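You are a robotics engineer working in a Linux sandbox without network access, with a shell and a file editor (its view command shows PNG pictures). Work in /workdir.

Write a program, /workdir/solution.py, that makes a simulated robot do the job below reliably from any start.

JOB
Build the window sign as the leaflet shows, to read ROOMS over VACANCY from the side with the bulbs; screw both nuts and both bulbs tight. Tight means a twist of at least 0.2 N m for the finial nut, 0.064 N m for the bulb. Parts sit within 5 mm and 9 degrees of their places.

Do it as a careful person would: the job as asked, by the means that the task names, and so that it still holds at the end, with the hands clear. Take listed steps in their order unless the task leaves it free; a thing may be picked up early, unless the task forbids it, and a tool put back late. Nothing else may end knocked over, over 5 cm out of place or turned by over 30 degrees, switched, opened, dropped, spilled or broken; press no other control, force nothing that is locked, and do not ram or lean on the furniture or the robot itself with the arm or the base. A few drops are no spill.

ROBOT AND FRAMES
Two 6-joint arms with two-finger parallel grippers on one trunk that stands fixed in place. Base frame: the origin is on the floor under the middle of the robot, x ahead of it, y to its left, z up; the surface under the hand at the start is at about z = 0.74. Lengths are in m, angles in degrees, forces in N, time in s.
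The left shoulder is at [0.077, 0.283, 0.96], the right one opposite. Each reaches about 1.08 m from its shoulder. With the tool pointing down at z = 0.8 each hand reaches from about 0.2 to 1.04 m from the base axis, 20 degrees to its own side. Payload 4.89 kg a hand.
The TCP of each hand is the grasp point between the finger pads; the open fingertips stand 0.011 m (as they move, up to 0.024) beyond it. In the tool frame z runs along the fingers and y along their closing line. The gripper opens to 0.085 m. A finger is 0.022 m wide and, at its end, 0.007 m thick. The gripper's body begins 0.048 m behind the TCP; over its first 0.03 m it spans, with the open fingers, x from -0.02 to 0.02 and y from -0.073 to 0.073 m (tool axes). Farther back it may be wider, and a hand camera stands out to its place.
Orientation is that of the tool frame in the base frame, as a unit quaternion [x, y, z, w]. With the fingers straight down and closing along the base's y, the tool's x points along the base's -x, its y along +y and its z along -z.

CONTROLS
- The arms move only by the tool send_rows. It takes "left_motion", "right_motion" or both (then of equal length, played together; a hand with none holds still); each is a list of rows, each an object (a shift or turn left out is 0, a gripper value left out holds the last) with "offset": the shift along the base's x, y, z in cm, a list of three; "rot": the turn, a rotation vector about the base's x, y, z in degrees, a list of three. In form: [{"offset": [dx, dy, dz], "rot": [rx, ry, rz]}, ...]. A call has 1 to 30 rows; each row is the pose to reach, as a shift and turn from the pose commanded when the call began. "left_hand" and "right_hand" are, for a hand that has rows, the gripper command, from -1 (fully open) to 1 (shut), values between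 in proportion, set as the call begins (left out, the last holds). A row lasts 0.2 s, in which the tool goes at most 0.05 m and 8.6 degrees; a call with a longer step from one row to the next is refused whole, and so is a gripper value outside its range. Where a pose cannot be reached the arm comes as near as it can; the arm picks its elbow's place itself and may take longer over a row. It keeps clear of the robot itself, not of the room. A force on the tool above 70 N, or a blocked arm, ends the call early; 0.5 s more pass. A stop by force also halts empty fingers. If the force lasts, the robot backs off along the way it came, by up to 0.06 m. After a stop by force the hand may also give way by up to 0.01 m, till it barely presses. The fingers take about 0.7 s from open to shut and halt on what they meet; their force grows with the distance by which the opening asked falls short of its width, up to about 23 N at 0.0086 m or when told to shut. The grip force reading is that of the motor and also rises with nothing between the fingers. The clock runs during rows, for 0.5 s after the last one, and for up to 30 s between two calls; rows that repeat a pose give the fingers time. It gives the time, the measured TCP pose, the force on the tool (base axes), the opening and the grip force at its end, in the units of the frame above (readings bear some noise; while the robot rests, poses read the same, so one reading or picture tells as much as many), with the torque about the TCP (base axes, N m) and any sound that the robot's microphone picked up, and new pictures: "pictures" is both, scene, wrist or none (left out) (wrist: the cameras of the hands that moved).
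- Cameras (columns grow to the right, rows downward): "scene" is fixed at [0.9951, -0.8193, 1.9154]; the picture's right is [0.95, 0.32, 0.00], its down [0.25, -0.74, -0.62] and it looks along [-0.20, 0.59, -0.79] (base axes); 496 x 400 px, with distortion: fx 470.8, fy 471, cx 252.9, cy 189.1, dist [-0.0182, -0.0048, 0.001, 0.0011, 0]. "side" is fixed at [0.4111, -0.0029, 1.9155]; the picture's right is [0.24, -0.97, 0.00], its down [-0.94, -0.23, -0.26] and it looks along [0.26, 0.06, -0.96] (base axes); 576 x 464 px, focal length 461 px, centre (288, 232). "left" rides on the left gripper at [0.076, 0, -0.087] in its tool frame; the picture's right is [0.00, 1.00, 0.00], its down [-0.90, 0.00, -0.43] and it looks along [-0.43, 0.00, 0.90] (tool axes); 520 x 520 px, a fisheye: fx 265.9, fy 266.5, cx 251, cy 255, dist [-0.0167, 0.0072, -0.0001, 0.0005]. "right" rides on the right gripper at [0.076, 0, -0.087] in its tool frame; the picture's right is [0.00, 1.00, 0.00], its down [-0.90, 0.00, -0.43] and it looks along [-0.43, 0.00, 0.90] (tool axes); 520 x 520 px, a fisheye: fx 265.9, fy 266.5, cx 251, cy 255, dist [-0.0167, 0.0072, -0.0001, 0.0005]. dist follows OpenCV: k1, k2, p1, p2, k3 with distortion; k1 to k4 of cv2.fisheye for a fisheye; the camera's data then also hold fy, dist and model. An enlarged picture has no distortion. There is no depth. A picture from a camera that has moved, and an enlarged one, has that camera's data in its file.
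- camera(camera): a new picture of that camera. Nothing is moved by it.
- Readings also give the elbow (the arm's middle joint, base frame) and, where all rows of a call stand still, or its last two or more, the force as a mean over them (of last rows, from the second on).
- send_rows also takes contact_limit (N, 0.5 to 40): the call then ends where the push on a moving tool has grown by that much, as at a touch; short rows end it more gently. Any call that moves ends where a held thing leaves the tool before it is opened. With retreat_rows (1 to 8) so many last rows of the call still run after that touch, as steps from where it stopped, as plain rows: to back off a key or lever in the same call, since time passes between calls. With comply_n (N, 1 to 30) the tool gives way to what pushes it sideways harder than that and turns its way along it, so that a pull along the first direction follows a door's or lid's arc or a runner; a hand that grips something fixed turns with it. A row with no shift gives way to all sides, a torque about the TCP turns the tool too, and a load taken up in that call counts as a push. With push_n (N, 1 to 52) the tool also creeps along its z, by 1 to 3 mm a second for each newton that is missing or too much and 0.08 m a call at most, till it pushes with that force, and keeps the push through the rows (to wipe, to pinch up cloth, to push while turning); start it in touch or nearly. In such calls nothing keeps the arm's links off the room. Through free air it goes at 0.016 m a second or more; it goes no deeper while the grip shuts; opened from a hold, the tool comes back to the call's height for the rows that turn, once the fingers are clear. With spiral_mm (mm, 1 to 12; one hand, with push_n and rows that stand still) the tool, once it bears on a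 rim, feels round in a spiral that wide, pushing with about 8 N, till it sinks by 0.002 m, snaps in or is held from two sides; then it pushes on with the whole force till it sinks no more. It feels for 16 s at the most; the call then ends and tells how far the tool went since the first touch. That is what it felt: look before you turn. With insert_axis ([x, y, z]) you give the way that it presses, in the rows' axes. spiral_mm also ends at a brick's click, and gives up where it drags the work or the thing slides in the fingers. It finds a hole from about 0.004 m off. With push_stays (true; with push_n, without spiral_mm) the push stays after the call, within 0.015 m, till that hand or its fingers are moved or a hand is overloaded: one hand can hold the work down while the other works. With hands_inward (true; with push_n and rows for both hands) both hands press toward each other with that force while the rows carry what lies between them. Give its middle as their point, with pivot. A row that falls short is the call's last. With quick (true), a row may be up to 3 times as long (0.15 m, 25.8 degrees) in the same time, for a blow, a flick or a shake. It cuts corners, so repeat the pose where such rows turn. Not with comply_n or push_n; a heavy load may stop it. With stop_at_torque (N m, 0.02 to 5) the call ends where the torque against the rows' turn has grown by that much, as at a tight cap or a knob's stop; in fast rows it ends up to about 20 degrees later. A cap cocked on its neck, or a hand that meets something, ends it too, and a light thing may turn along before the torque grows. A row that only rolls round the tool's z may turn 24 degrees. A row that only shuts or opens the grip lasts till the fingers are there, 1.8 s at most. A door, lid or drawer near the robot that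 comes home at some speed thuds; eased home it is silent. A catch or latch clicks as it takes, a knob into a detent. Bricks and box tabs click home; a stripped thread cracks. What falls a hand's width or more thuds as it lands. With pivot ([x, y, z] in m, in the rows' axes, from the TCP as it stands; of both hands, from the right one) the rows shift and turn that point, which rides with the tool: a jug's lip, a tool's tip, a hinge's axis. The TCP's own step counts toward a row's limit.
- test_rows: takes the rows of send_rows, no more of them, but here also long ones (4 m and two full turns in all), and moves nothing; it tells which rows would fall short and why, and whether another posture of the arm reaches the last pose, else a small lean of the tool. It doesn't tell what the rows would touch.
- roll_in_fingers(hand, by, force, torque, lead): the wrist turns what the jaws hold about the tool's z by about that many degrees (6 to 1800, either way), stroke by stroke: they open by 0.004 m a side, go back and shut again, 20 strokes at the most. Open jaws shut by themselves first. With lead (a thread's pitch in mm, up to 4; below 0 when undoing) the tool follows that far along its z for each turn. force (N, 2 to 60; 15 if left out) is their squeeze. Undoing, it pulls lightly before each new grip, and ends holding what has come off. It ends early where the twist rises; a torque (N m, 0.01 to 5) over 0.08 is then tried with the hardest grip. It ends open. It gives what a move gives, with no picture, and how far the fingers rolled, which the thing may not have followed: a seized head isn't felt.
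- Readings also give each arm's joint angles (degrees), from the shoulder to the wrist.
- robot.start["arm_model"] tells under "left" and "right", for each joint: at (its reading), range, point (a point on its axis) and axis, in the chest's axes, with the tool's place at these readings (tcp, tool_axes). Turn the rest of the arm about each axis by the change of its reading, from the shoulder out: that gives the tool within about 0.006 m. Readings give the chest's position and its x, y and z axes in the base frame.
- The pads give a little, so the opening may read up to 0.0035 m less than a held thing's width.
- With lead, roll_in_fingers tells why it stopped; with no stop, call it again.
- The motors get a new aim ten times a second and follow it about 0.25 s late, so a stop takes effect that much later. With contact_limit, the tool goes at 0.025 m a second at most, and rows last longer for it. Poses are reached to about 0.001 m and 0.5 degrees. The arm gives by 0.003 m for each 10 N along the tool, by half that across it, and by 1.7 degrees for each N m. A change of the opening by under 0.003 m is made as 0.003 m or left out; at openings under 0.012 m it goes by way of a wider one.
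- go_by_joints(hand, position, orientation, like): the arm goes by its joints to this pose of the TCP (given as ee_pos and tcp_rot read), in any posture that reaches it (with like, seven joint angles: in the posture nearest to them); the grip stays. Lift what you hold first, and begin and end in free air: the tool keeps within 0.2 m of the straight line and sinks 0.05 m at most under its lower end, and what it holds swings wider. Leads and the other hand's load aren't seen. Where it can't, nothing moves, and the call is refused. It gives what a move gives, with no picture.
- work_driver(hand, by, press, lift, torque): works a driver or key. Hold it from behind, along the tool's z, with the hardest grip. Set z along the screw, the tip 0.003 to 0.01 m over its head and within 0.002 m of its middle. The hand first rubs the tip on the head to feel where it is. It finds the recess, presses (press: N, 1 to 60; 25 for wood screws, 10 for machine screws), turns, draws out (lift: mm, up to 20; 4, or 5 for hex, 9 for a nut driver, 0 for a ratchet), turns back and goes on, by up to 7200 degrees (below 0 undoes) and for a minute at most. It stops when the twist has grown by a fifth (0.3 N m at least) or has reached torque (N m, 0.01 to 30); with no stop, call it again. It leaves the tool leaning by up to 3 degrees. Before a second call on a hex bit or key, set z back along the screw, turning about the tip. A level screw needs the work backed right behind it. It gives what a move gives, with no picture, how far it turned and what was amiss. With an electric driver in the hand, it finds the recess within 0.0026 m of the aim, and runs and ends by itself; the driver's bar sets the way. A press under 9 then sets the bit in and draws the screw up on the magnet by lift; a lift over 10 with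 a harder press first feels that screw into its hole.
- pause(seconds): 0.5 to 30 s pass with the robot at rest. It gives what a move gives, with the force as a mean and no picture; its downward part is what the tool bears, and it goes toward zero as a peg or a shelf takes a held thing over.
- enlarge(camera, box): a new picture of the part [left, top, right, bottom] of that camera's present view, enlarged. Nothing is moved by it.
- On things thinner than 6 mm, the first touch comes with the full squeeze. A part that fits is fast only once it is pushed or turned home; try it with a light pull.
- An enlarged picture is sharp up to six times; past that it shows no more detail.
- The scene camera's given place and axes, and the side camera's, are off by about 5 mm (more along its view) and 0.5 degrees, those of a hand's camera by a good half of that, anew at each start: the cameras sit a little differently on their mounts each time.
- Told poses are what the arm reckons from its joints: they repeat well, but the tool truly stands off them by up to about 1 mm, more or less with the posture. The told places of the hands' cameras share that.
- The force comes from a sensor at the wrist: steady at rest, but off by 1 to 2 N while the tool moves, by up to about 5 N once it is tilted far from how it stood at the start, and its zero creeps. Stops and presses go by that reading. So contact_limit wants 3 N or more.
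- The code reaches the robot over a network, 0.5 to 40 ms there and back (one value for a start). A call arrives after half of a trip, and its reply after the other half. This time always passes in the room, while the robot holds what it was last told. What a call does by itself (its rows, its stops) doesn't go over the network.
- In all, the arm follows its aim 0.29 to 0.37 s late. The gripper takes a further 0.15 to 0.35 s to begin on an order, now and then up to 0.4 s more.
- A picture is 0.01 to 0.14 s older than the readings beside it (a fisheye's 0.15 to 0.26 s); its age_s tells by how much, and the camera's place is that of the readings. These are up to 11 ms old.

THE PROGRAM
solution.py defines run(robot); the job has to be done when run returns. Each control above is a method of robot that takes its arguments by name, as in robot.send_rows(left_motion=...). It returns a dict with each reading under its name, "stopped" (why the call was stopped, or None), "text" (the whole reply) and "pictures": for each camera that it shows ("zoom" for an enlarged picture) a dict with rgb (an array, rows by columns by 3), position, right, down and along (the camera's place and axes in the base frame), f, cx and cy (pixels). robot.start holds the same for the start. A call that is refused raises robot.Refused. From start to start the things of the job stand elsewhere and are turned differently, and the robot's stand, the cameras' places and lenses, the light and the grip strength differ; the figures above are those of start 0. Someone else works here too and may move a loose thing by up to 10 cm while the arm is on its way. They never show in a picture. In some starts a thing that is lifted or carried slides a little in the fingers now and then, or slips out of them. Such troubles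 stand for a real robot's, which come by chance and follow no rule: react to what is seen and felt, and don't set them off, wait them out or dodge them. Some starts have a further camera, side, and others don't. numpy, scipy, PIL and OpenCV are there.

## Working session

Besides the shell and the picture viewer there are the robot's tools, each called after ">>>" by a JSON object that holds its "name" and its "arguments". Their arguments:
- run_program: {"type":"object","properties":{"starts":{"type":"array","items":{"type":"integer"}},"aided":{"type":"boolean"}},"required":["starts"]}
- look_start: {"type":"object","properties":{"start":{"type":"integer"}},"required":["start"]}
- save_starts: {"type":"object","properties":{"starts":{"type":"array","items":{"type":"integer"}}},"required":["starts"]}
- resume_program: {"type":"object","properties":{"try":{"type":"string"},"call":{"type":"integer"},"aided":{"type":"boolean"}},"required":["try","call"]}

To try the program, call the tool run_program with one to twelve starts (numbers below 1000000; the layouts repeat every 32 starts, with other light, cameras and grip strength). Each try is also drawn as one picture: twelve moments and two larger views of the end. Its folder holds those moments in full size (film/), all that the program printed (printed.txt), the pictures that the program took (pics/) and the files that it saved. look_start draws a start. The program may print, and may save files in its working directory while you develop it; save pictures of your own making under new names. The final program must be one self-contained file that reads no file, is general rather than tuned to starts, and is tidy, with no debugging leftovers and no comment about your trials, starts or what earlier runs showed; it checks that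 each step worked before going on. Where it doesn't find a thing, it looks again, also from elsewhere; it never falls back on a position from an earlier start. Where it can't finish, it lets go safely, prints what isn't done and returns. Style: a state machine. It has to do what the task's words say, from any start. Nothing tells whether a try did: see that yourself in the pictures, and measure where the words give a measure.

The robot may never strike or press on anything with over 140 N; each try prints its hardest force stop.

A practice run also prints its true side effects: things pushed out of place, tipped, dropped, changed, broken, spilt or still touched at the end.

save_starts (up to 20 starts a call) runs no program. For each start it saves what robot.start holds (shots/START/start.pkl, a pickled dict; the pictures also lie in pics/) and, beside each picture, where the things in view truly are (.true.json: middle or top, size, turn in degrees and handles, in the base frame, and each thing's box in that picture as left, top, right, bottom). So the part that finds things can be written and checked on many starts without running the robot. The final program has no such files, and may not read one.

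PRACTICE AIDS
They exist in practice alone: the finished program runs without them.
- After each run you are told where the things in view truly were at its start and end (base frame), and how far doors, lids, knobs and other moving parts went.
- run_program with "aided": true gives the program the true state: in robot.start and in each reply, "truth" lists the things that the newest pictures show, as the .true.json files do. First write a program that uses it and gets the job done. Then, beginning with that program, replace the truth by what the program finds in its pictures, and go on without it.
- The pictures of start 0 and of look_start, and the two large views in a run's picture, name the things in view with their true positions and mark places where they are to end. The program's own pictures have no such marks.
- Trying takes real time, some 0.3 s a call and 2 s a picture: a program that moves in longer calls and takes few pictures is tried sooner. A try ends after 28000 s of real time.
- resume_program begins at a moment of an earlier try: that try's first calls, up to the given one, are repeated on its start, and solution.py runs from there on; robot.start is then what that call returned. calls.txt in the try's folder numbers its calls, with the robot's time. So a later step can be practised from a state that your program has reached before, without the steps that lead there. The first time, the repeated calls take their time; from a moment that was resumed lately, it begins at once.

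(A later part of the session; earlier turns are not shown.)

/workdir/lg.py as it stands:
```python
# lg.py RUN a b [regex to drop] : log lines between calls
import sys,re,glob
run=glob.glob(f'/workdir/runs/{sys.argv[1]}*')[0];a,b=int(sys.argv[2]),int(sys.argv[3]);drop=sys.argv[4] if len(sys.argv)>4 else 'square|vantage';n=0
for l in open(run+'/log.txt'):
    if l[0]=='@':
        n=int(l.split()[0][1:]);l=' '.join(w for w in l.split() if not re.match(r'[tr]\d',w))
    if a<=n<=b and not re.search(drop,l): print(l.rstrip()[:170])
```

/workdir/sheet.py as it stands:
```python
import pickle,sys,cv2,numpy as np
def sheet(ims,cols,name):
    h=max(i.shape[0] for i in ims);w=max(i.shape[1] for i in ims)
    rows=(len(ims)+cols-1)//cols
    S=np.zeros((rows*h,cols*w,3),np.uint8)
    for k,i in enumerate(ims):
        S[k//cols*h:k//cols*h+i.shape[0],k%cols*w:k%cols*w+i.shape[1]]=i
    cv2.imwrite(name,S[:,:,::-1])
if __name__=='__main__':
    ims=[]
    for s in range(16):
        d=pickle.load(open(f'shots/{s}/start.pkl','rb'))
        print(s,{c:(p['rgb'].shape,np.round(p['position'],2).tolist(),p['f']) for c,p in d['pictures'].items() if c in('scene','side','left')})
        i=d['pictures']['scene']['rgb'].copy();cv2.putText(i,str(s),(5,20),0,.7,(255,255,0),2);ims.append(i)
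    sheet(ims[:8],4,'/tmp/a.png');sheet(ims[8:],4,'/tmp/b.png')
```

View /workdir/runs/047_start88/film.png

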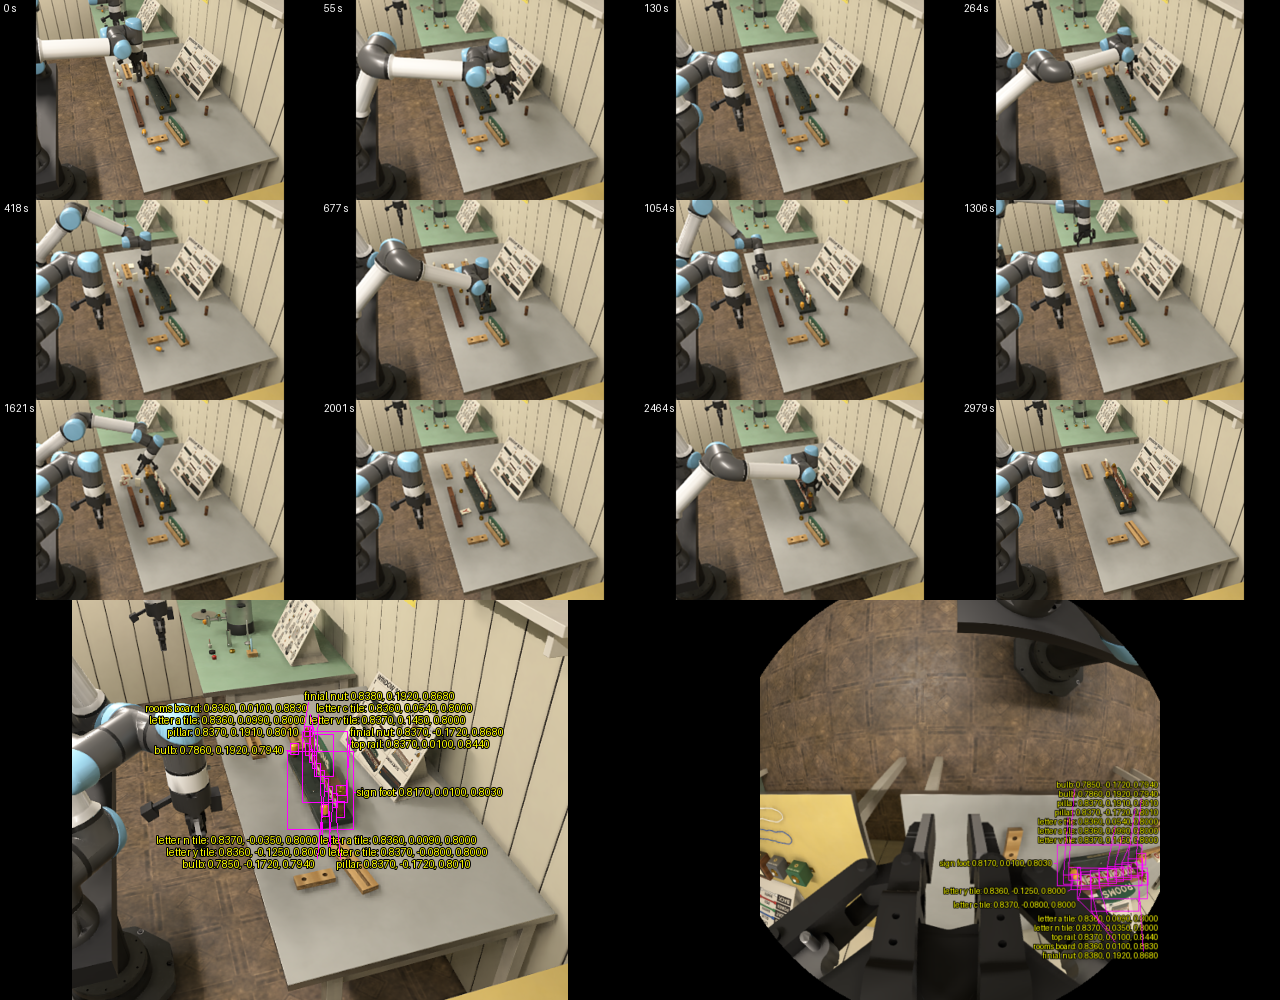

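```bash
cd /workdir && python lg.py 047_start88 425 560 | cut -c1-220 | head -150
```

```text
@427 p123 inspect tile N
  gauge tile N [-0.43 0.34 -0.33] [-0.08 -0.05 0.31] 0.96
@430 p125 choose tile N
@430 p125 examine tile
  refit tile [715.57 423.86 746] [-0.18 0.05 0.4] [0 0 -0.05] 0.95
  read A [0 0 0] 0.00 0.00
  refit tile [715.39 423.9 746.4] [-0.05 0.06 0.41] [0 0 0] 0.94
  read A [0 0 0] 0.00 0.00
@436 p128 plan tile
  note plan B (left,64.00,90.00) 90.00
@436 p128 pick tile
  refit tile [715.34 423.97 746.81] [-0.09 0.22 -0.16] [0 0 0.35] 0.84
  shut 64.00 [0.1 -0.5 0] 31.60
  regard [-1.67 0.13 -0.16] [0.11 -0.03 -0.16] 0.86 0.86 64.00
@444 p130 deliver tile
@444 p130 set_down tile
  regard [-0.26 0.03 0.33] [0.11 -0.11 -0.11] 0.94 0.94 64.00
@455 p132 choose tile
@455 p132 examine tile
  refit tile [620 195 760] [-0.83 -0.57 -0.9] [0 0 0.15] 0.95
  read C [0 0 0] 0.61 0.24
@459 p134 plan tile C
  plan right tile C 87.34 pick (-179.85,[0.16 -60 0]) place [836.47 -80.21 767.67] (90.03,[29.98 0.02 -0]) [0 0 44]
@459 p134 pick tile C
  refit tile [619.17 194.43 759.1] [1.61 -0.54 0.63] [-0 -0 0.09] 0.94
  shut 13.50 [0.8 0.2 0.1] 31.60
  regard [-13.04 0.01 7.7] [0.24 -8.6 -0.29] 0.30 0.90 12.00
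@469 p136 deliver tile C
  regard [0.02 0.07 -0.11] [-0.02 -0 0.03] 0.84 0.84 12.00
  glance [-3.51 0.22 -1.9] [0 8.6 0] 0.89 31.31 90.05
  regard [0.19 -0.54 0.18] [0.08 -0 -0.11] 0.75 0.75 12.00
@477 p139 approach tile C
  regard [-0.34 -0.14 -0.7] [0.01 -0.05 -0.01] 0.70 0.70 12.00
  sight foot [0.13 -0.24 -0.04] 0.02 0.84 739.61
@482 p141 insert tile C
  regard [0.53 0.25 0.71] [0.05 0.06 -0.07] 0.77 0.77 12.00
  regard [6.6 0.05 -3.89] [-0.01 1.1 -0.03] 0.64 0.92 12.00
@485 p143 deliver tile C
  regard [0.06 -0.03 -0.08] [-0.04 0.13 0.08] 0.55 0.55 12.00
  glance [-4.58 0.14 4.66] [-0 -2.38 0.01] 0.90 31.41 1.06
  regard [-1.01 -0.13 -0.56] [-0 -0 0.01] 0.44 0.44 12.00
@494 p146 approach tile C
  regard [1.39 -0.53 0.87] [-0.02 0.12 -0] 0.41 0.41 12.00
  sight foot [-0.06 -0.15 -0.03] 0.02 0.82 739.58
@498 p148 insert tile C
  regard [-0.07 0.28 -0.03] [0.02 -0.01 -0.02] 0.72 0.72 12.00
  force [0.2 0 21.6]
  regard [-0.47 0.18 -0.42] [0.01 0.11 -0.03] 0.62 0.62 12.00
  sight foot [0.33 -0.73 -0.2] -0.11 0.83 739.38
  peck 0 [-1.51 -2.17 -30.17] [0.15 -0.65 -0.28]
  force [0.9 2.3 22.3]
  lowered 9.37 [0.61 0.57] [0.16 0.11 0.2] [1.2 1.9 2.4] [-0.03 0.14 0.17]
  regard [-0.56 1.04 -0.55] [0.05 -0.07 -0.05] 0.80 0.80 12.00
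  height 10.70
@510 p151 deliver tile C
  regard [0.13 0.08 0.07] [-0.03 0.03 0.05] 0.39 0.39 12.00
  glance [1.89 -0.21 2.45] [-0 8.51 -0] 0.86 31.43 8.73
  regard [-0.47 -0.34 -0.59] [-0.05 0 0.05] 0.42 0.42 12.00
@517 p154 set_down tile C
  regard [12.77 0.47 -11.16] [-0.02 1.74 0.39] 0.28 0.45 12.00
@520 p155 deliver tile C
  regard [0.08 0.05 -0.08] [-0.01 0.07 0.07] 0.41 0.41 12.00
  glance [-14.02 -0.64 13.08] [-0 -1.51 0] 0.75 31.36 90.76
  regard [-0.32 -0.94 -0.37] [-0.05 -0 0.03] 0.36 0.36 12.00
@526 p158 set_down tile C
  regard [0.72 -0.37 0.64] [-0.02 -0.2 0.02] 0.28 0.28 12.00
@537 p160 choose tile C
@537 p160 examine tile C
  refit tile [620.78 193.89 759.73] [-3.21 -1.2 -0.32] [-0 0 -0.63] 0.70
  found tile [617.83 193.05 759.35] [-0.68 -89.82 0.12] 0.65
  read C [0 0 0] 0.66 0.19
@549 p165 plan tile C
  plan right tile C 85.86 pick (179.93,[-0.68 -59.82 0]) place [836.75 -81.36 767.4] (89.95,[29.98 -0.01 0]) [-1 0 42.27]
@549 p165 pick tile C
  refit tile [617.83 193.05 759.35] [1.19 0.28 0.38] [0.51 -0.17 1.96] 0.59
!! pick: the tile is not where it was
@553 p166 recover tile C
  gone ()
```

```bash
cd /workdir && python lg.py 047_start88 790 845 | cut -c1-220 | head -80; sed -n '820,832p' runs/047_start88/calls.txt | cut -c1-260
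```

```text
@794 p237 inspect tile A
  gauge tile A [0.49 -0.37 -0.65] [0.01 0.03 0.06] 0.96
@797 p239 choose tile A
@797 p239 examine tile C
  refit tile [617.83 193.05 759.35] [0.04 -0.58 0.24] [0.5 -0.18 0.06] 0.70
  found tile [617.84 193.09 759] [-0.54 -89.92 0.03] 0.65
  read C [0 0 0] 0.65 0.19
@809 p244 plan tile C
  plan right tile C 85.95 pick (179.89,[-0.56 -59.92 0]) place [836.59 -79.88 767.54] (89.98,[29.99 0 -0]) [-1 0 42.27]
@809 p244 pick tile C
  refit tile [617.84 193.09 759] [1.19 0.11 0.71] [0.37 -0.08 1.74] 0.61
  shut 13.50 [1 0.4 0.2] 31.70
  regard [0.32 -0.72 0.17] [-0.07 0.04 -0.05] 0.50 0.50 13.50
@819 p246 deliver tile C
  regard [0.15 -0 -0.11] [-0 -0.13 -0.03] 0.43 0.43 13.50
  glance [-1.59 -0.25 -0.62] [-0 0.18 0] 0.59 31.57 90.27
  regard [-0.03 -0.74 -0.26] [-0.04 0 -0.03] 0.44 0.44 13.50
@825 p249 approach tile C
  SOUND (heard: thud, thud)
  regard [1.44 0.04 0.1] [0.08 0.08 -0.05] 0.91 0.91 13.50
  sight foot [0.07 -0.65 -0.05] 0.06 0.87 739.48
@830 p251 insert tile C
  regard [0.49 0.05 0.25] [0.02 -0 -0.05] 0.91 0.91 13.50
  regard [0 0.01 -0.08] [-0.01 -0.03 -0.03] 0.93 0.93 13.50
  sight foot [0.11 0.1 -0.03] -0.02 0.83 739.45
  peck 0 [0.22 0.33 -17.56] [0.01 -0.32 0.07]
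  lowered 8.72 [0.12 -0.17] [-0.1 -0.33 0.09] [0.2 0.1 1.1] [-0.17 0.11 0.17]
  lowered -0.28 [0.52 -1.07] [0 -0.08 0.07] [0.3 0.2 0.4] [-0.09 0.08 0.15]
  note hidden
  height 0.25
@843 p254 inspect tile C
  gauge tile C [-0.21 0.13 0.04] [-0.29 -0.21 0] 0.93
820 1815.8 s send_rows
821 1815.8 s enlarge
822 1820.6 s send_rows
823 1820.6 s enlarge
824 1824.9 s send_rows
825 1825.2 s enlarge
826 1830.0 s send_rows
827 1831.3 s send_rows
828 1831.3 s enlarge
829 1831.3 s enlarge
830 1833.7 s send_rows
831 1833.7 s enlarge
832 1835.2 s send_rows
```

```bash
cd /workdir && ls runs/047_start88/pics | grep png | awk -F_ '$1>=459 && $1<=486' | tr '\n' ' '; echo; ls runs/047_start88/pics | grep png | head -3; ls runs/047_start88/pics | grep -c png; cat zs.py; ls runs/047_start88 | head -20
```

```text
461_zoom.png 463_zoom.png 464_zoom.png 466_zoom.png 468_zoom.png 471_zoom.png 475_zoom.png 477_zoom.png 479_zoom.png 481_zoom.png 483_zoom.png 485_zoom.png 
000_left.png
000_right.png
000_scene.png
376
import sys,glob,os
from sheet import *
run=sys.argv[1];pat=sys.argv[2] if len(sys.argv)>2 else 'zoom'
fs=sorted(glob.glob(f'{run}/pics/*{pat}*.png'))
if len(sys.argv)>3:
    a,b=map(int,sys.argv[3].split(':'));fs=[f for f in fs if a<=int(os.path.basename(f).split('_')[0])<=b]
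cols=int(sys.argv[4]) if len(sys.argv)>4 else 3
sc=float(sys.argv[5]) if len(sys.argv)>5 else 1
ims=[]
for f in fs:
    i=cv2.imread(f)[:,:,::-1].copy()
    if sc!=1:i=cv2.resize(i,None,fx=sc,fy=sc,interpolation=cv2.INTER_AREA)
    cv2.putText(i,os.path.basename(f)[:-4],(5,18),0,.55,(255,255,0),1);ims.append(i)
print(len(ims));sheet(ims,cols,'/tmp/a.png')
calls.txt
film
film.png
log.txt
ov0026refit.jpg
ov0027refit.jpg
ov0028regard.jpg
ov0033refit.jpg
ov0034refit.jpg
ov0035regard.jpg
ov0036regard.jpg
ov0039refit.jpg
ov0040refit.jpg
ov0046refit.jpg
ov0047refit.jpg
ov0048regard.jpg
ov0049regard.jpg
ov0050sight.jpg
ov0051regard.jpg
ov0052regard.jpg
```

```bash
cd /workdir && python zs.py runs/047_start88 zoom 455:530 5 0.55 && cp /tmp/a.png /tmp/a1.png && python zs.py runs/047_start88 zoom 810:845 4 0.65 && cp /tmp/a.png /tmp/a2.png
```

```text
25
11
```

View /tmp/a1.png

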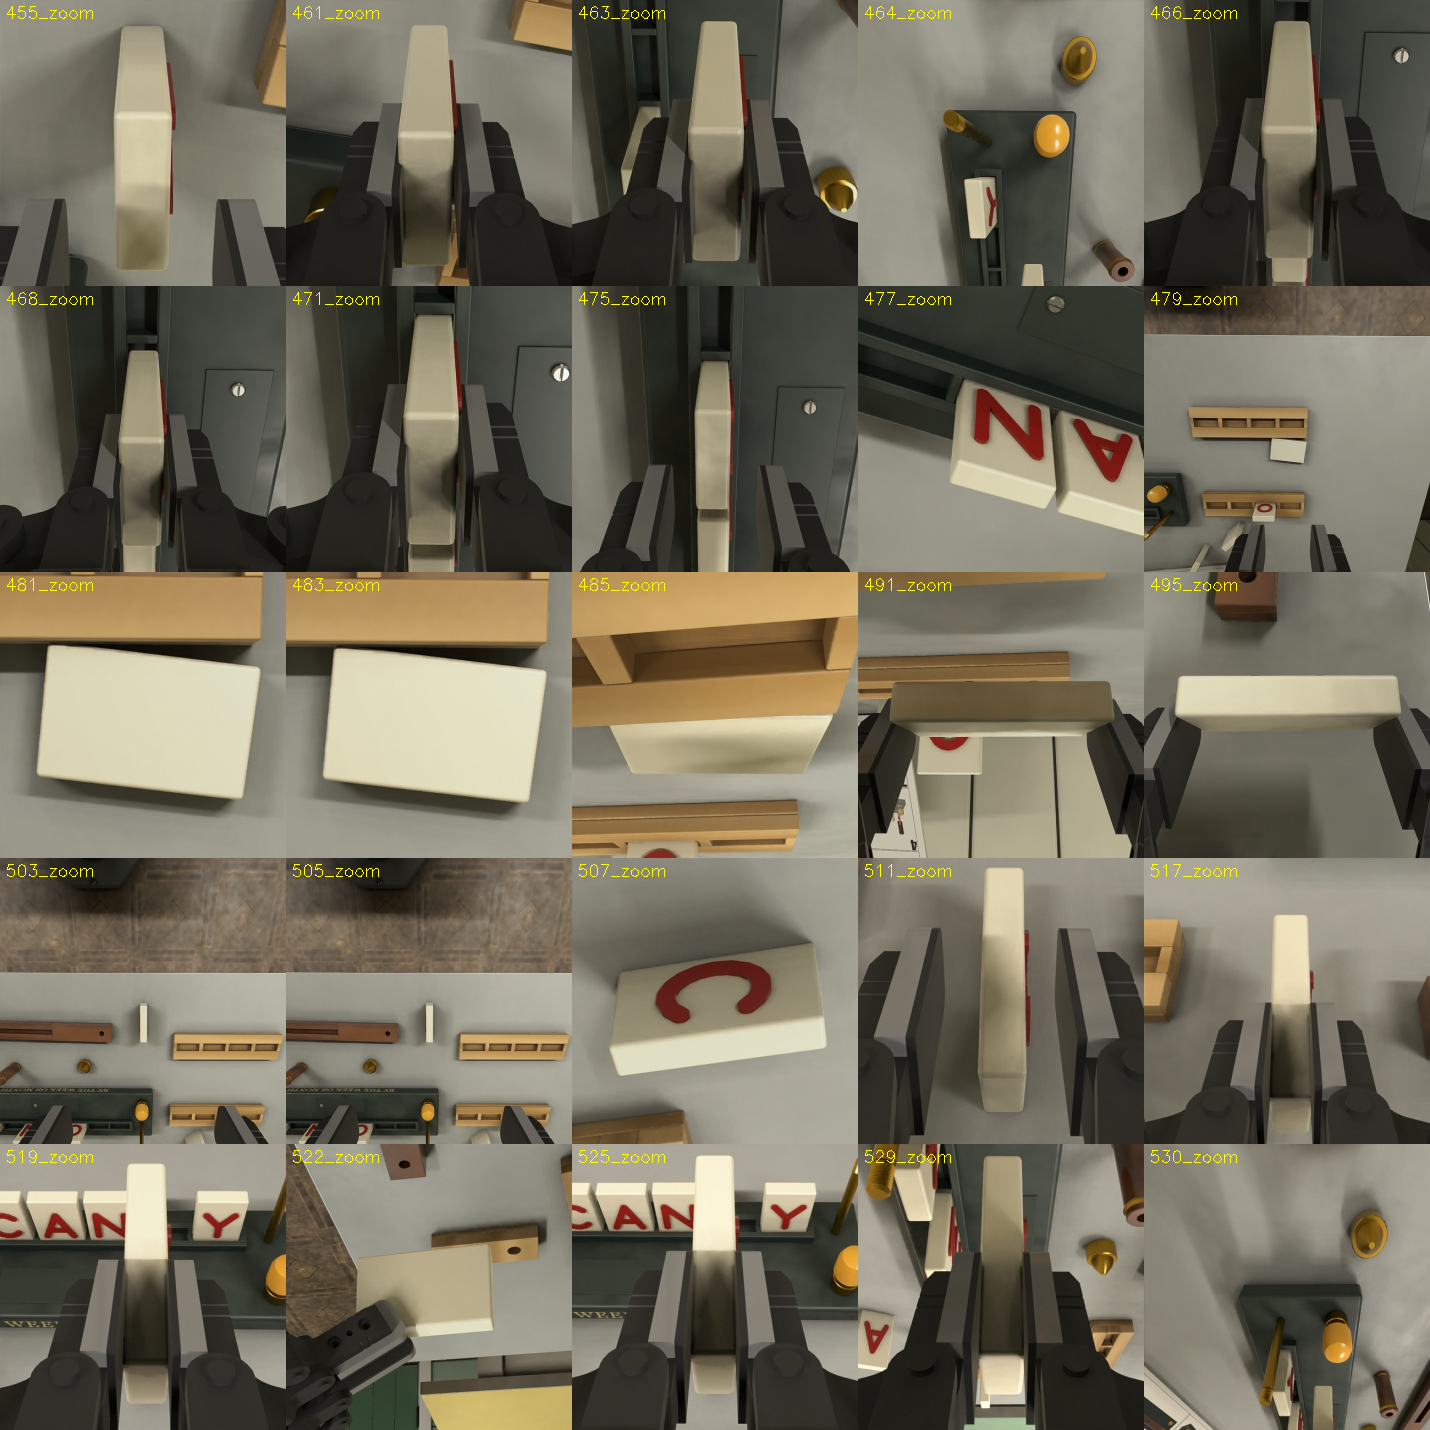

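View /tmp/a2.png

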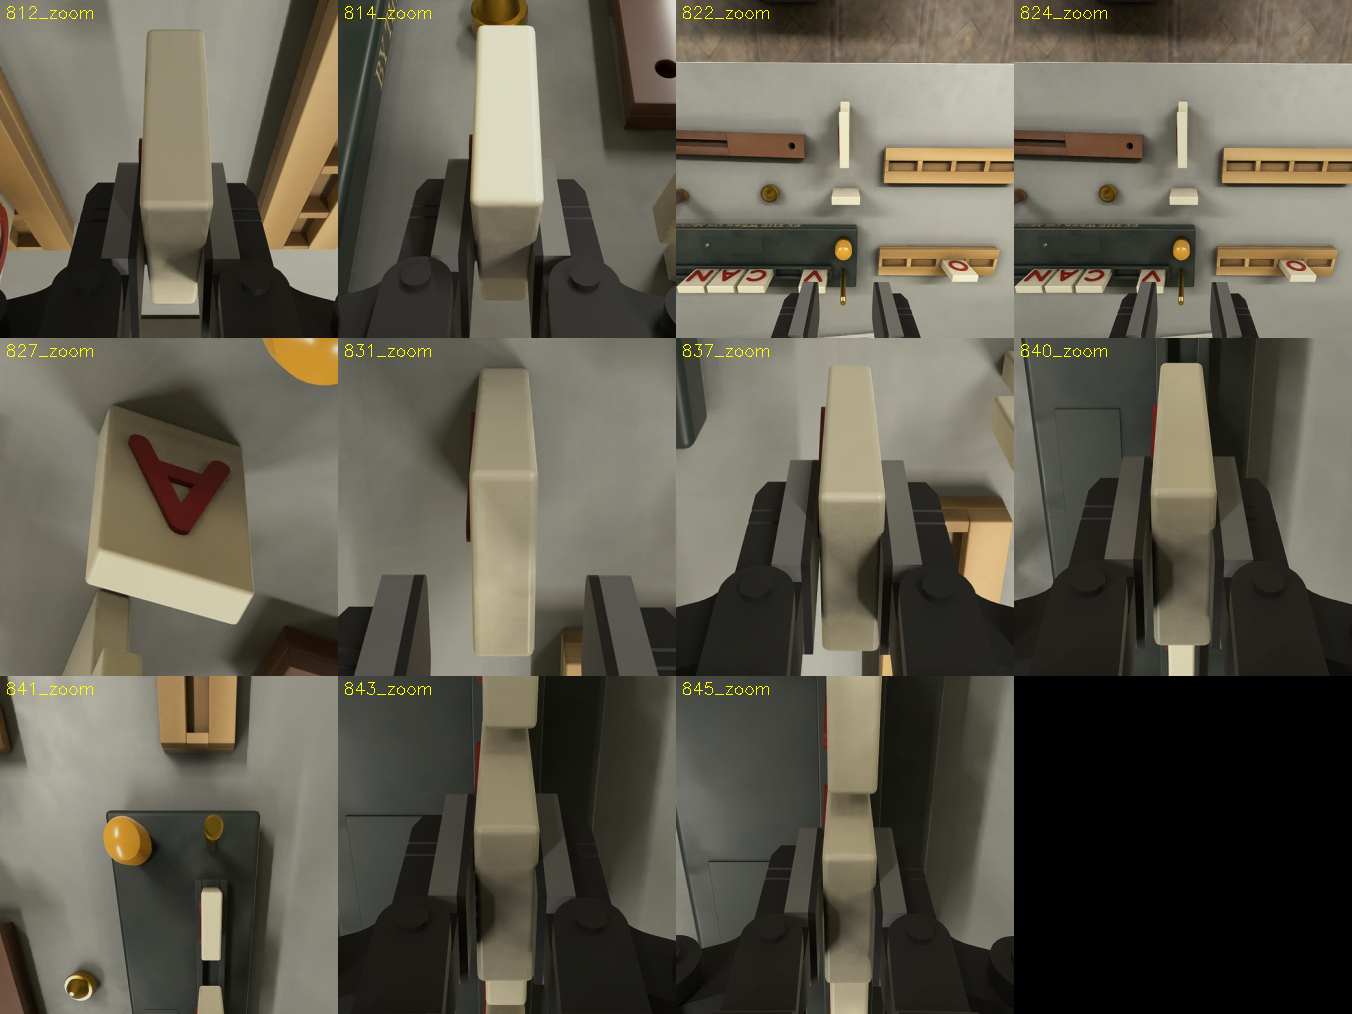

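```bash
cd /workdir && python zs.py runs/047_start88 zoom 529:612 6 0.47
```

```text
29
```

View /tmp/a.png

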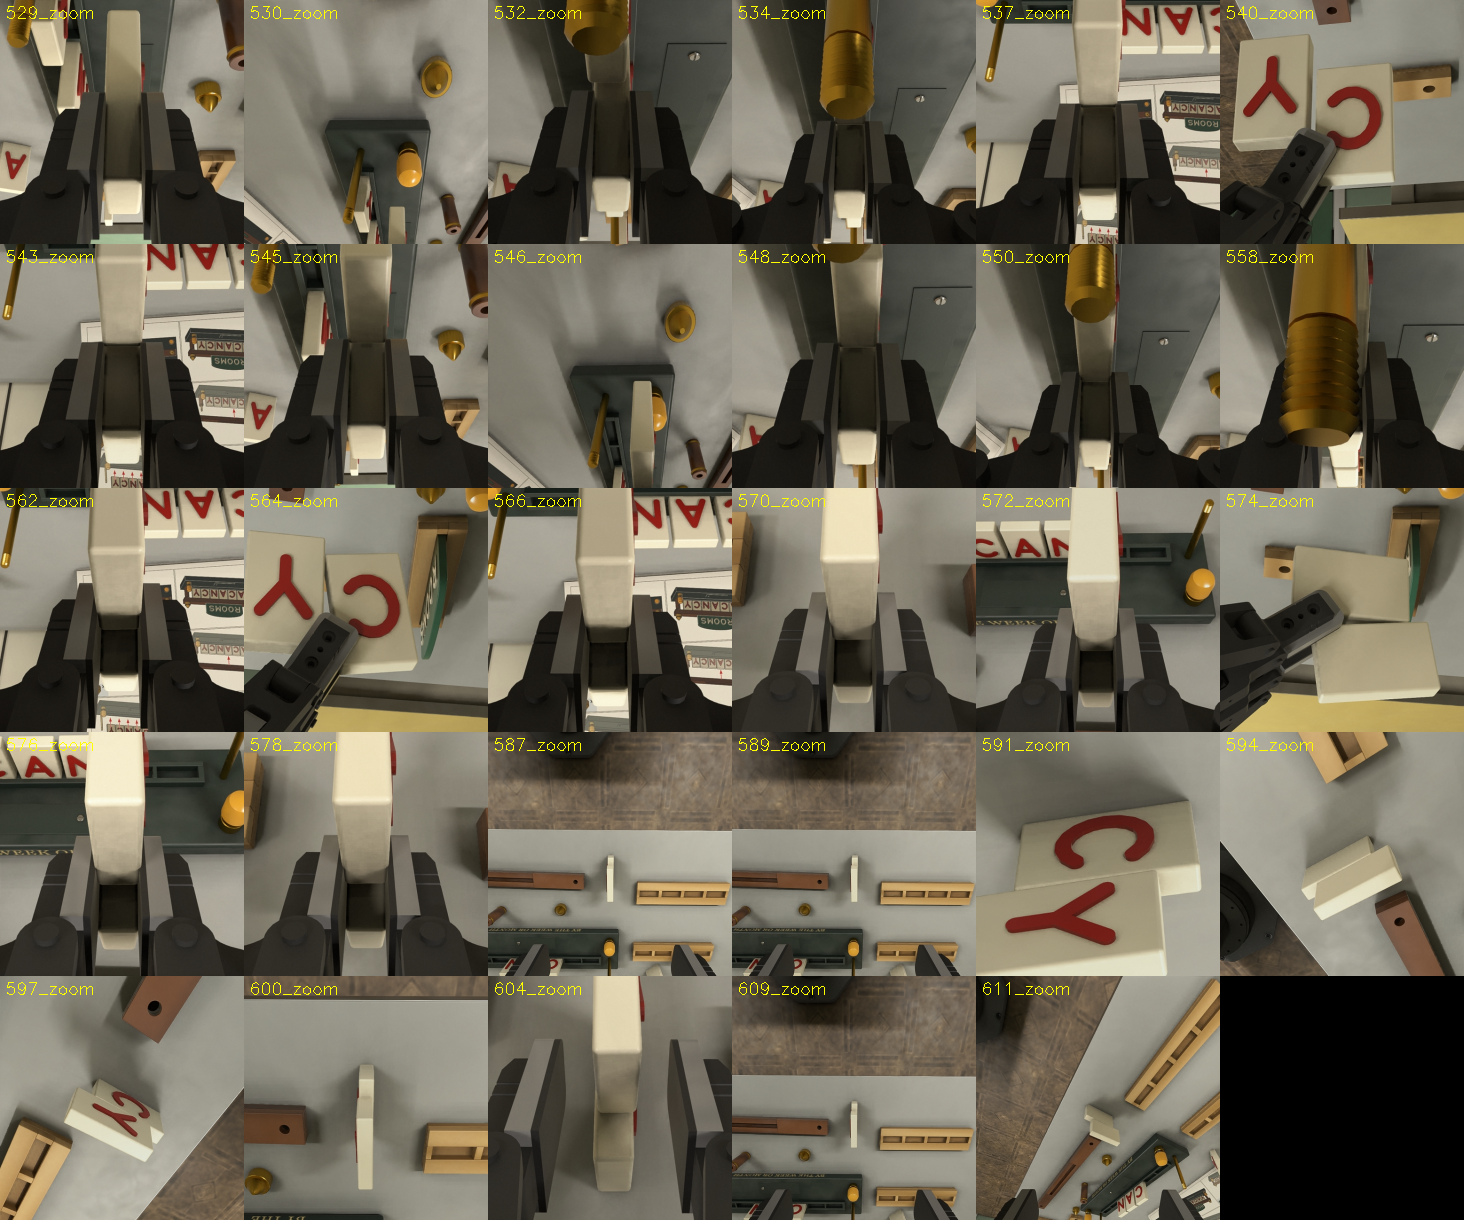

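```bash
cd /workdir && wc -l src/* && grep -n "^    def \|^def \|^class " src/h_job.py | awk '{printf "%s ", $0} END {print ""}' | sed 's/    def //g' | fold -w 220
```

```text
   149 src/a_geometry.py
   251 src/b_shapes.py
   264 src/c_fit.py
   326 src/d_search.py
   169 src/e_motion.py
    98 src/f_space.py
   182 src/g_plan.py
  1095 src/h_job.py
  2534 total
27:class GiveUp(Exception): 35:class Seat: 38:__init__(self, kind, at, letter=None): 42:__str__(self): 47:def leaflet_steps(): 58:class Bench: 61:__init__(self, robot): 67:all(self, kind): 71:foot(self): 74:missing(self,
 kind): 78:short(self): 82:but(self, *left_out): 87:cover(self, thing): 91:space(self): 95:shift_foot(self, pose): 104:go(self, arm, goal, **options): 110:travel(self, arm, goal, width=None, within=5.0): 119:park(self, a
rm): 123:use(self, arm): 131:look(self, arm, points, margin=6.0): 140:watch(self, points, toward, distance, margin=6.0, arms=None): 152:views(self, points, towards, distance, margin=6.0, arms=None): 156:survey(self, turn
ed): 161:calibrate(self, arm, views): 180:restock(self, views, low, high, kinds=STOCK): 192:scrutinise(self, guess): 199:review(self, centre, thorough=False): 219:vantage(self, arm, tool, base): 239:relocate(self, thing,
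 views, shifts, reaches=(1.5, 1, 0.7, 0.5)): 254:sight(self, base, views): 265:regard(self, arm, points=np.zeros((0, 3)), pivot=0.7): 297:doubt(arm): 301:glance(self, arm): 326:class Job(Bench): 329:__init__(self, robot)
: 336:run(self, state): 354:seats(self): 357:seat_pose(self, seat): 363:base(self, seat): 367:station(self, seat, foot): 372:open_seats(self, part): 378:ways(self, kind, start, goals, things): 388:way_aside(self, part, r
ests, seats=(), reserved=()): 409:way_across(self, part): 420:ways_out(self, part, space): 441:put_aside(self, part, reserved): 449:clear_away(self, bodies, keep=()): 458:hindrance(self, part, things): 465:movable(self, 
*kept): 470:is_racked(self, thing): 474:letters_left(self, tile): 482:close_look(self, part, views=()): 505:refit(self, part, views, least): 520:take_stock(self): 543:choose(self): 567:precedence(self, part): 572:within_
reach(self, foot, bend): 578:draw_foot(self): 600:make_room(self): 613:examine(self): 621:plan(self): 646:draw_out(self): 679:pick(self): 705:close_on(self, arm, grip): 713:slide(self): 729:deliver(self): 756:hand_over(s
elf): 779:release(self, arm): 787:set_down(self): 802:over_seat(self, height): 807:approach(self): 821:insert(self): 851:square(self, arm, tool, within): 863:lower(self, arm, bottom, entry): 874:feel(arm): 885:gauge(self
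, seat, part, views): 904:examine_seat(self, seat, part): 916:lose(self, part, pose): 925:inspect(self): 936:tighten(self): 973:screw(self, arm, thread, stroke, due): 989:back_off(self, arm): 1000:recover(self): 1026:fau
lts(self, seats): 1038:reopen(self, seat, pose): 1044:check_tiles(self): 1051:check_sign(self): 1061:put_down(self, arm): 1075:stop(self): 1087:def run(robot): 
```

```bash
cd /workdir && cat src/g_plan.py
```

```text
# ---------------------------------------------------------------- ways to hold things

FINGER_ROOM, HAND_ROOM = 14.0, 4.0
HOVER, STAND_OFF, SLACK = 45.0, 120.0, 2.5

# Where the pads may close on each kind: a point, the closing line, the width there and a cost.
PINCHES = {'tile': [((0, 0, 44), Y, 13.0, 0), ((0, 0, 34), X, 40.0, 30), ((0, 0, 20), Y, 13.0, 40),
                    ((0, 0, 50), X, 40.0, 50), ((0, 0, 14), X, 40.0, 50),
                    ((-12, 0, 32), Z, 64.0, 72), ((0, 0, 32), Z, 64.0, 60), ((12, 0, 32), Z, 64.0, 72)],
           'bulb': [((0, 0, 30), Y, 25.0, 0), ((0, 0, 6), Y, 11.6, 80)],
           'pillar': [((0, 0, 44), Y, 20.9, 0), ((0, 0, 33), Z, 66.0, 80)],
           'nut': [((0, 0, 7), Y, 26.9, 0)],
           'rail': [((x, 0, 10), line, width, abs(x) + cost) for x in (-50, 0, 50)
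                    for line, width, cost in ((Y, 32.0, 0), (Z, 20.0, 40))],
           'board': [((0, 0, 54), Y, 8.0, 0), ((-48, 0, 36.5), Z, 73.0, 60), ((48, 0, 36.5), Z, 73.0, 60),
                     ((0, 0, 38), Z, 76.0, 70)],
           'foot': [((0, POST_Y, 35), Y, 23.8, 0)]}

# How far beyond such a point the fingertips may go, with a cost; and a pad in square millimetres, from its tip.
DEPTHS = {8: 0, 4: 1, 2: 4, 0: 10, -4: 20}
PAD = grid(np.arange(-10.5, 11), [0], np.arange(-29.5, 0))

Grip = collections.namedtuple('Grip', 'tool width cost')
Move = collections.namedtuple('Move', 'cost arm start grip goal')


def open_hand(width):
    return hand_solids(round(min(width + FINGER_ROOM, OPEN)))


@functools.cache
def closing_hand(width):
    """The open hand, and the core of its fingers where they are when they have shut on a width."""
    return Solids.join([open_hand(width), Solids(hand_solids(round(width)).rows[:6]).grown(-2.5)])


def apart(hand, shape):
    return min(hand.distance(shape.hull).min(), shape.solids.distance(hand.corners).min())


@functools.cache
def grips(kind):
    """The tool poses, in the thing's frame, at which the hand fits round it and the pads bear on enough of it."""
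    shape, found = SHAPES[kind], []
    for point, line, width, cost in PINCHES[kind]:
        sides = (line,) if kind in ROUND else (line, -line)
        for closing, lean, beyond in itertools.product(sides, range(0, 360, 15), DEPTHS):
            along = turn(lean * closing) @ (-Y if line is Z else -Z)
            tool = frame(point + (beyond - tip_reach(width)) * along, np.c_[np.cross(closing, along), closing, along])
            hand = open_hand(width).moved(tool)
            flank, least_area = (width / 2 - 0.7, 45) if kind in ROUND else (0, 70)
            area = np.sum(shape.solids.distance(carry(tool, PAD + (0, flank, tip_reach(width)))) < 0)
            if area > least_area and apart(hand, shape) > 1.5:
                found.append(Grip(tool, width, cost + DEPTHS[beyond]))
    return found


def twins(kind, pose):
    """The poses in which a thing is no different from this one."""
    shape, poses = SHAPES[kind], [pose]
    if kind in ROUND:
        poses = [spun(pose, shape, (heading(pose[2]) + spin) * Z) for spin in range(0, 360, 15)]
    if kind in ('pillar', 'rail'):
        poses += [spun(one, shape, 180 * (X if kind == 'pillar' else Z)) for one in poses]
    return np.array(poses)


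class Holds:
    """What it costs an arm to have each of some grips on a thing at a pose, and to rise from there.

    A grip that has been taken is never quite as planned, so its margins are cut by some slack.
    """

    def __init__(self, arm, kind, pose, options, space, rise=HOVER, slack=0.0):
        self.arm, self.options, self.space, self.rise, self.slack, self.known = arm, options, space, rise, slack, {}
        self.poses = twins(kind, pose)
        self.tools = self.poses[None] @ np.array([grip.tool for grip in options])[:, None]
        x_up, y_up, z_up, height = np.moveaxis(self.tools[..., 2, :], -1, 0)
        widths = np.array([[grip.width] for grip in options])
        tips = height + tip_reach(widths) * z_up - 11 * np.abs(x_up) - (widths / 2 + 7) * np.abs(y_up)
        lean = np.degrees(np.arccos(np.clip(-z_up, -1, 1)))
        self.bounds = 0.3 * lean + 0.004 * lean ** 2 + 60 * np.abs(y_up) + 12 * np.maximum(-x_up, 0)
        self.bounds[(lean > 63 + slack) | (tips + slack < TABLE + 1.4) | (np.abs(y_up) > 0.72)] = np.inf

    def strain(self, tool, width):
        """The added cost of a tool pose that is near the end of the arm's reach or near other things."""
        postures = [self.arm.solve(shifted(tool, rise * Z)) for rise in (0, self.rise)]
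        if None in postures:
            return np.inf
        room = self.space.room(self.arm, tool, closing_hand(round(width)), TABLE - 15)
        lowest = carry(tool, open_hand(width).corners[16:])[:, 2].min()
        if min(room - HAND_ROOM, lowest - TABLE - 3) < -self.slack:
            return np.inf
        bend, roll = min(posture[0] for posture in postures), abs(postures[0][1])
        return (3 * max(14 - room, 0) + max(30 - bend, 0) + 0.02 * roll + max(roll - 150, 0)
                + 150 * self.arm.has_missed(tool))

    def best(self, index):
        """The least cost of a grip, and the twin of the pose for which it has that cost."""
        if index not in self.known:
            best = (np.inf, None)
            for twin in np.argsort(self.bounds[index]):
                if self.bounds[index, twin] >= best[0]:
                    break
                cost = self.bounds[index, twin] + self.strain(self.tools[index, twin], self.options[index].width)
                best = min(best, (cost, self.poses[twin]), key=lambda option: option[0])
            self.known[index] = best
        return self.known[index]


def cheapest(moves):
    return min((move for move in moves if move), key=lambda move: move.cost, default=None)


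def best_move(start, goal):
    """The cheapest way for one arm to take a thing from one set of holds to another, or None."""
    extra = np.array([grip.cost for grip in start.options])
    bounds, best = start.bounds.min(1) + goal.bounds.min(1) + extra, None
    for index in np.argsort(bounds):
        if bounds[index] >= (best.cost if best else np.inf):
            break
        if start.best(index)[0] < np.inf and goal.best(index)[0] < np.inf:
            (taking, taken), (leaving, left) = start.best(index), goal.best(index)
            best = cheapest([best, Move(taking + leaving + extra[index], start.arm, taken, start.options[index], left)])
    return best


def exchange(giver, grip, kind, space):
    """A pose in the air at which the other hand can take a part by a more upright grip, with that grip; or None."""
    def overturn(grip):
        return angle(grip.tool[:3, 2], -Z)

    held = open_hand(grip.width).moved(grip.tool)
    for other in sorted(grips(kind), key=lambda other: overturn(other) + other.cost):
        one, two = grip.tool[:3, 2], other.tool[:3, 2]
        hand = open_hand(other.width).moved(other.tool)
        if (overturn(other) > overturn(grip) - 40 or not 60 < angle(one, two) < 110
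                or min(hand.distance(held.corners).min(), held.distance(hand.corners).min()) < 5):
            continue
        down, across = unit(one + two), giver.side * unit(two - one)
        for yaw, x in itertools.product((0, 25, -25), (620, 540, 700)):
            rotation = turn(yaw * Z) @ np.array([np.cross(down, across), across, -down])
            pose = frame((x, 0, TABLE + 290) - rotation @ SHAPES[kind].middle, rotation)
            if all(space.room(arm, pose @ each.tool @ frame(-back * Z), open_hand(each.width), space.floor) > 10
                   for arm, each in ((giver, grip), (giver.other, other)) for back in (0, STAND_OFF)):
                return pose, other
    return None


def on_table(kind, pose, table):
    hull = carry(pose, SHAPES[kind].hull)[:, :2]
    return (hull > table[0] + 35).all() and (hull < table[1]).all()


def free_poses(rest, kind, space, table, near):
    """Poses of a thing that rests so on clear parts of the table, the clearest and nearest first."""
    shape = SHAPES[kind]
    spots = grid(np.arange(table[0][0] + 100, 860, 15), np.arange(-480, 481, 15), [TABLE + 8])
    merit = np.minimum(space.solids.distance(spots), 90) - 0.04 * length(spots - near) - 0.03 * np.abs(spots[:, 1])
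    for _ in range(8):
        spot = spots[merit.argmax()]
        merit[length(spots - spot) < 70] = -np.inf
        for yaw in yaw_steps(shape, rest, 1e-3 + length(carry(rest, shape.hull)[:, :2]).max() * np.pi / 5.9):
            pose = frame(spot * (1, 1, 0), turn(yaw * Z)) @ rest
            if on_table(kind, pose, table) and space.gap(shape.solids, pose) > 20:
                yield pose


def turning_room(arm, point, width, space):
    """The widest range of yaws, highest first, through which the upright hand can turn with its TCP at a point."""
    runs = [[]]
    for yaw in range(360, -360, -10):
        tool = frame(point, tool_rotation(yaw))
        posture = arm.solve(shifted(tool, HOVER * Z))
        free = posture and abs(posture[1]) < 160 and space.room(arm, tool, open_hand(width)) > 3
        if not free or len(runs[-1]) == 15:
            runs.append([])
        if free:
            runs[-1].append(yaw)
    return max(runs, key=len)
```

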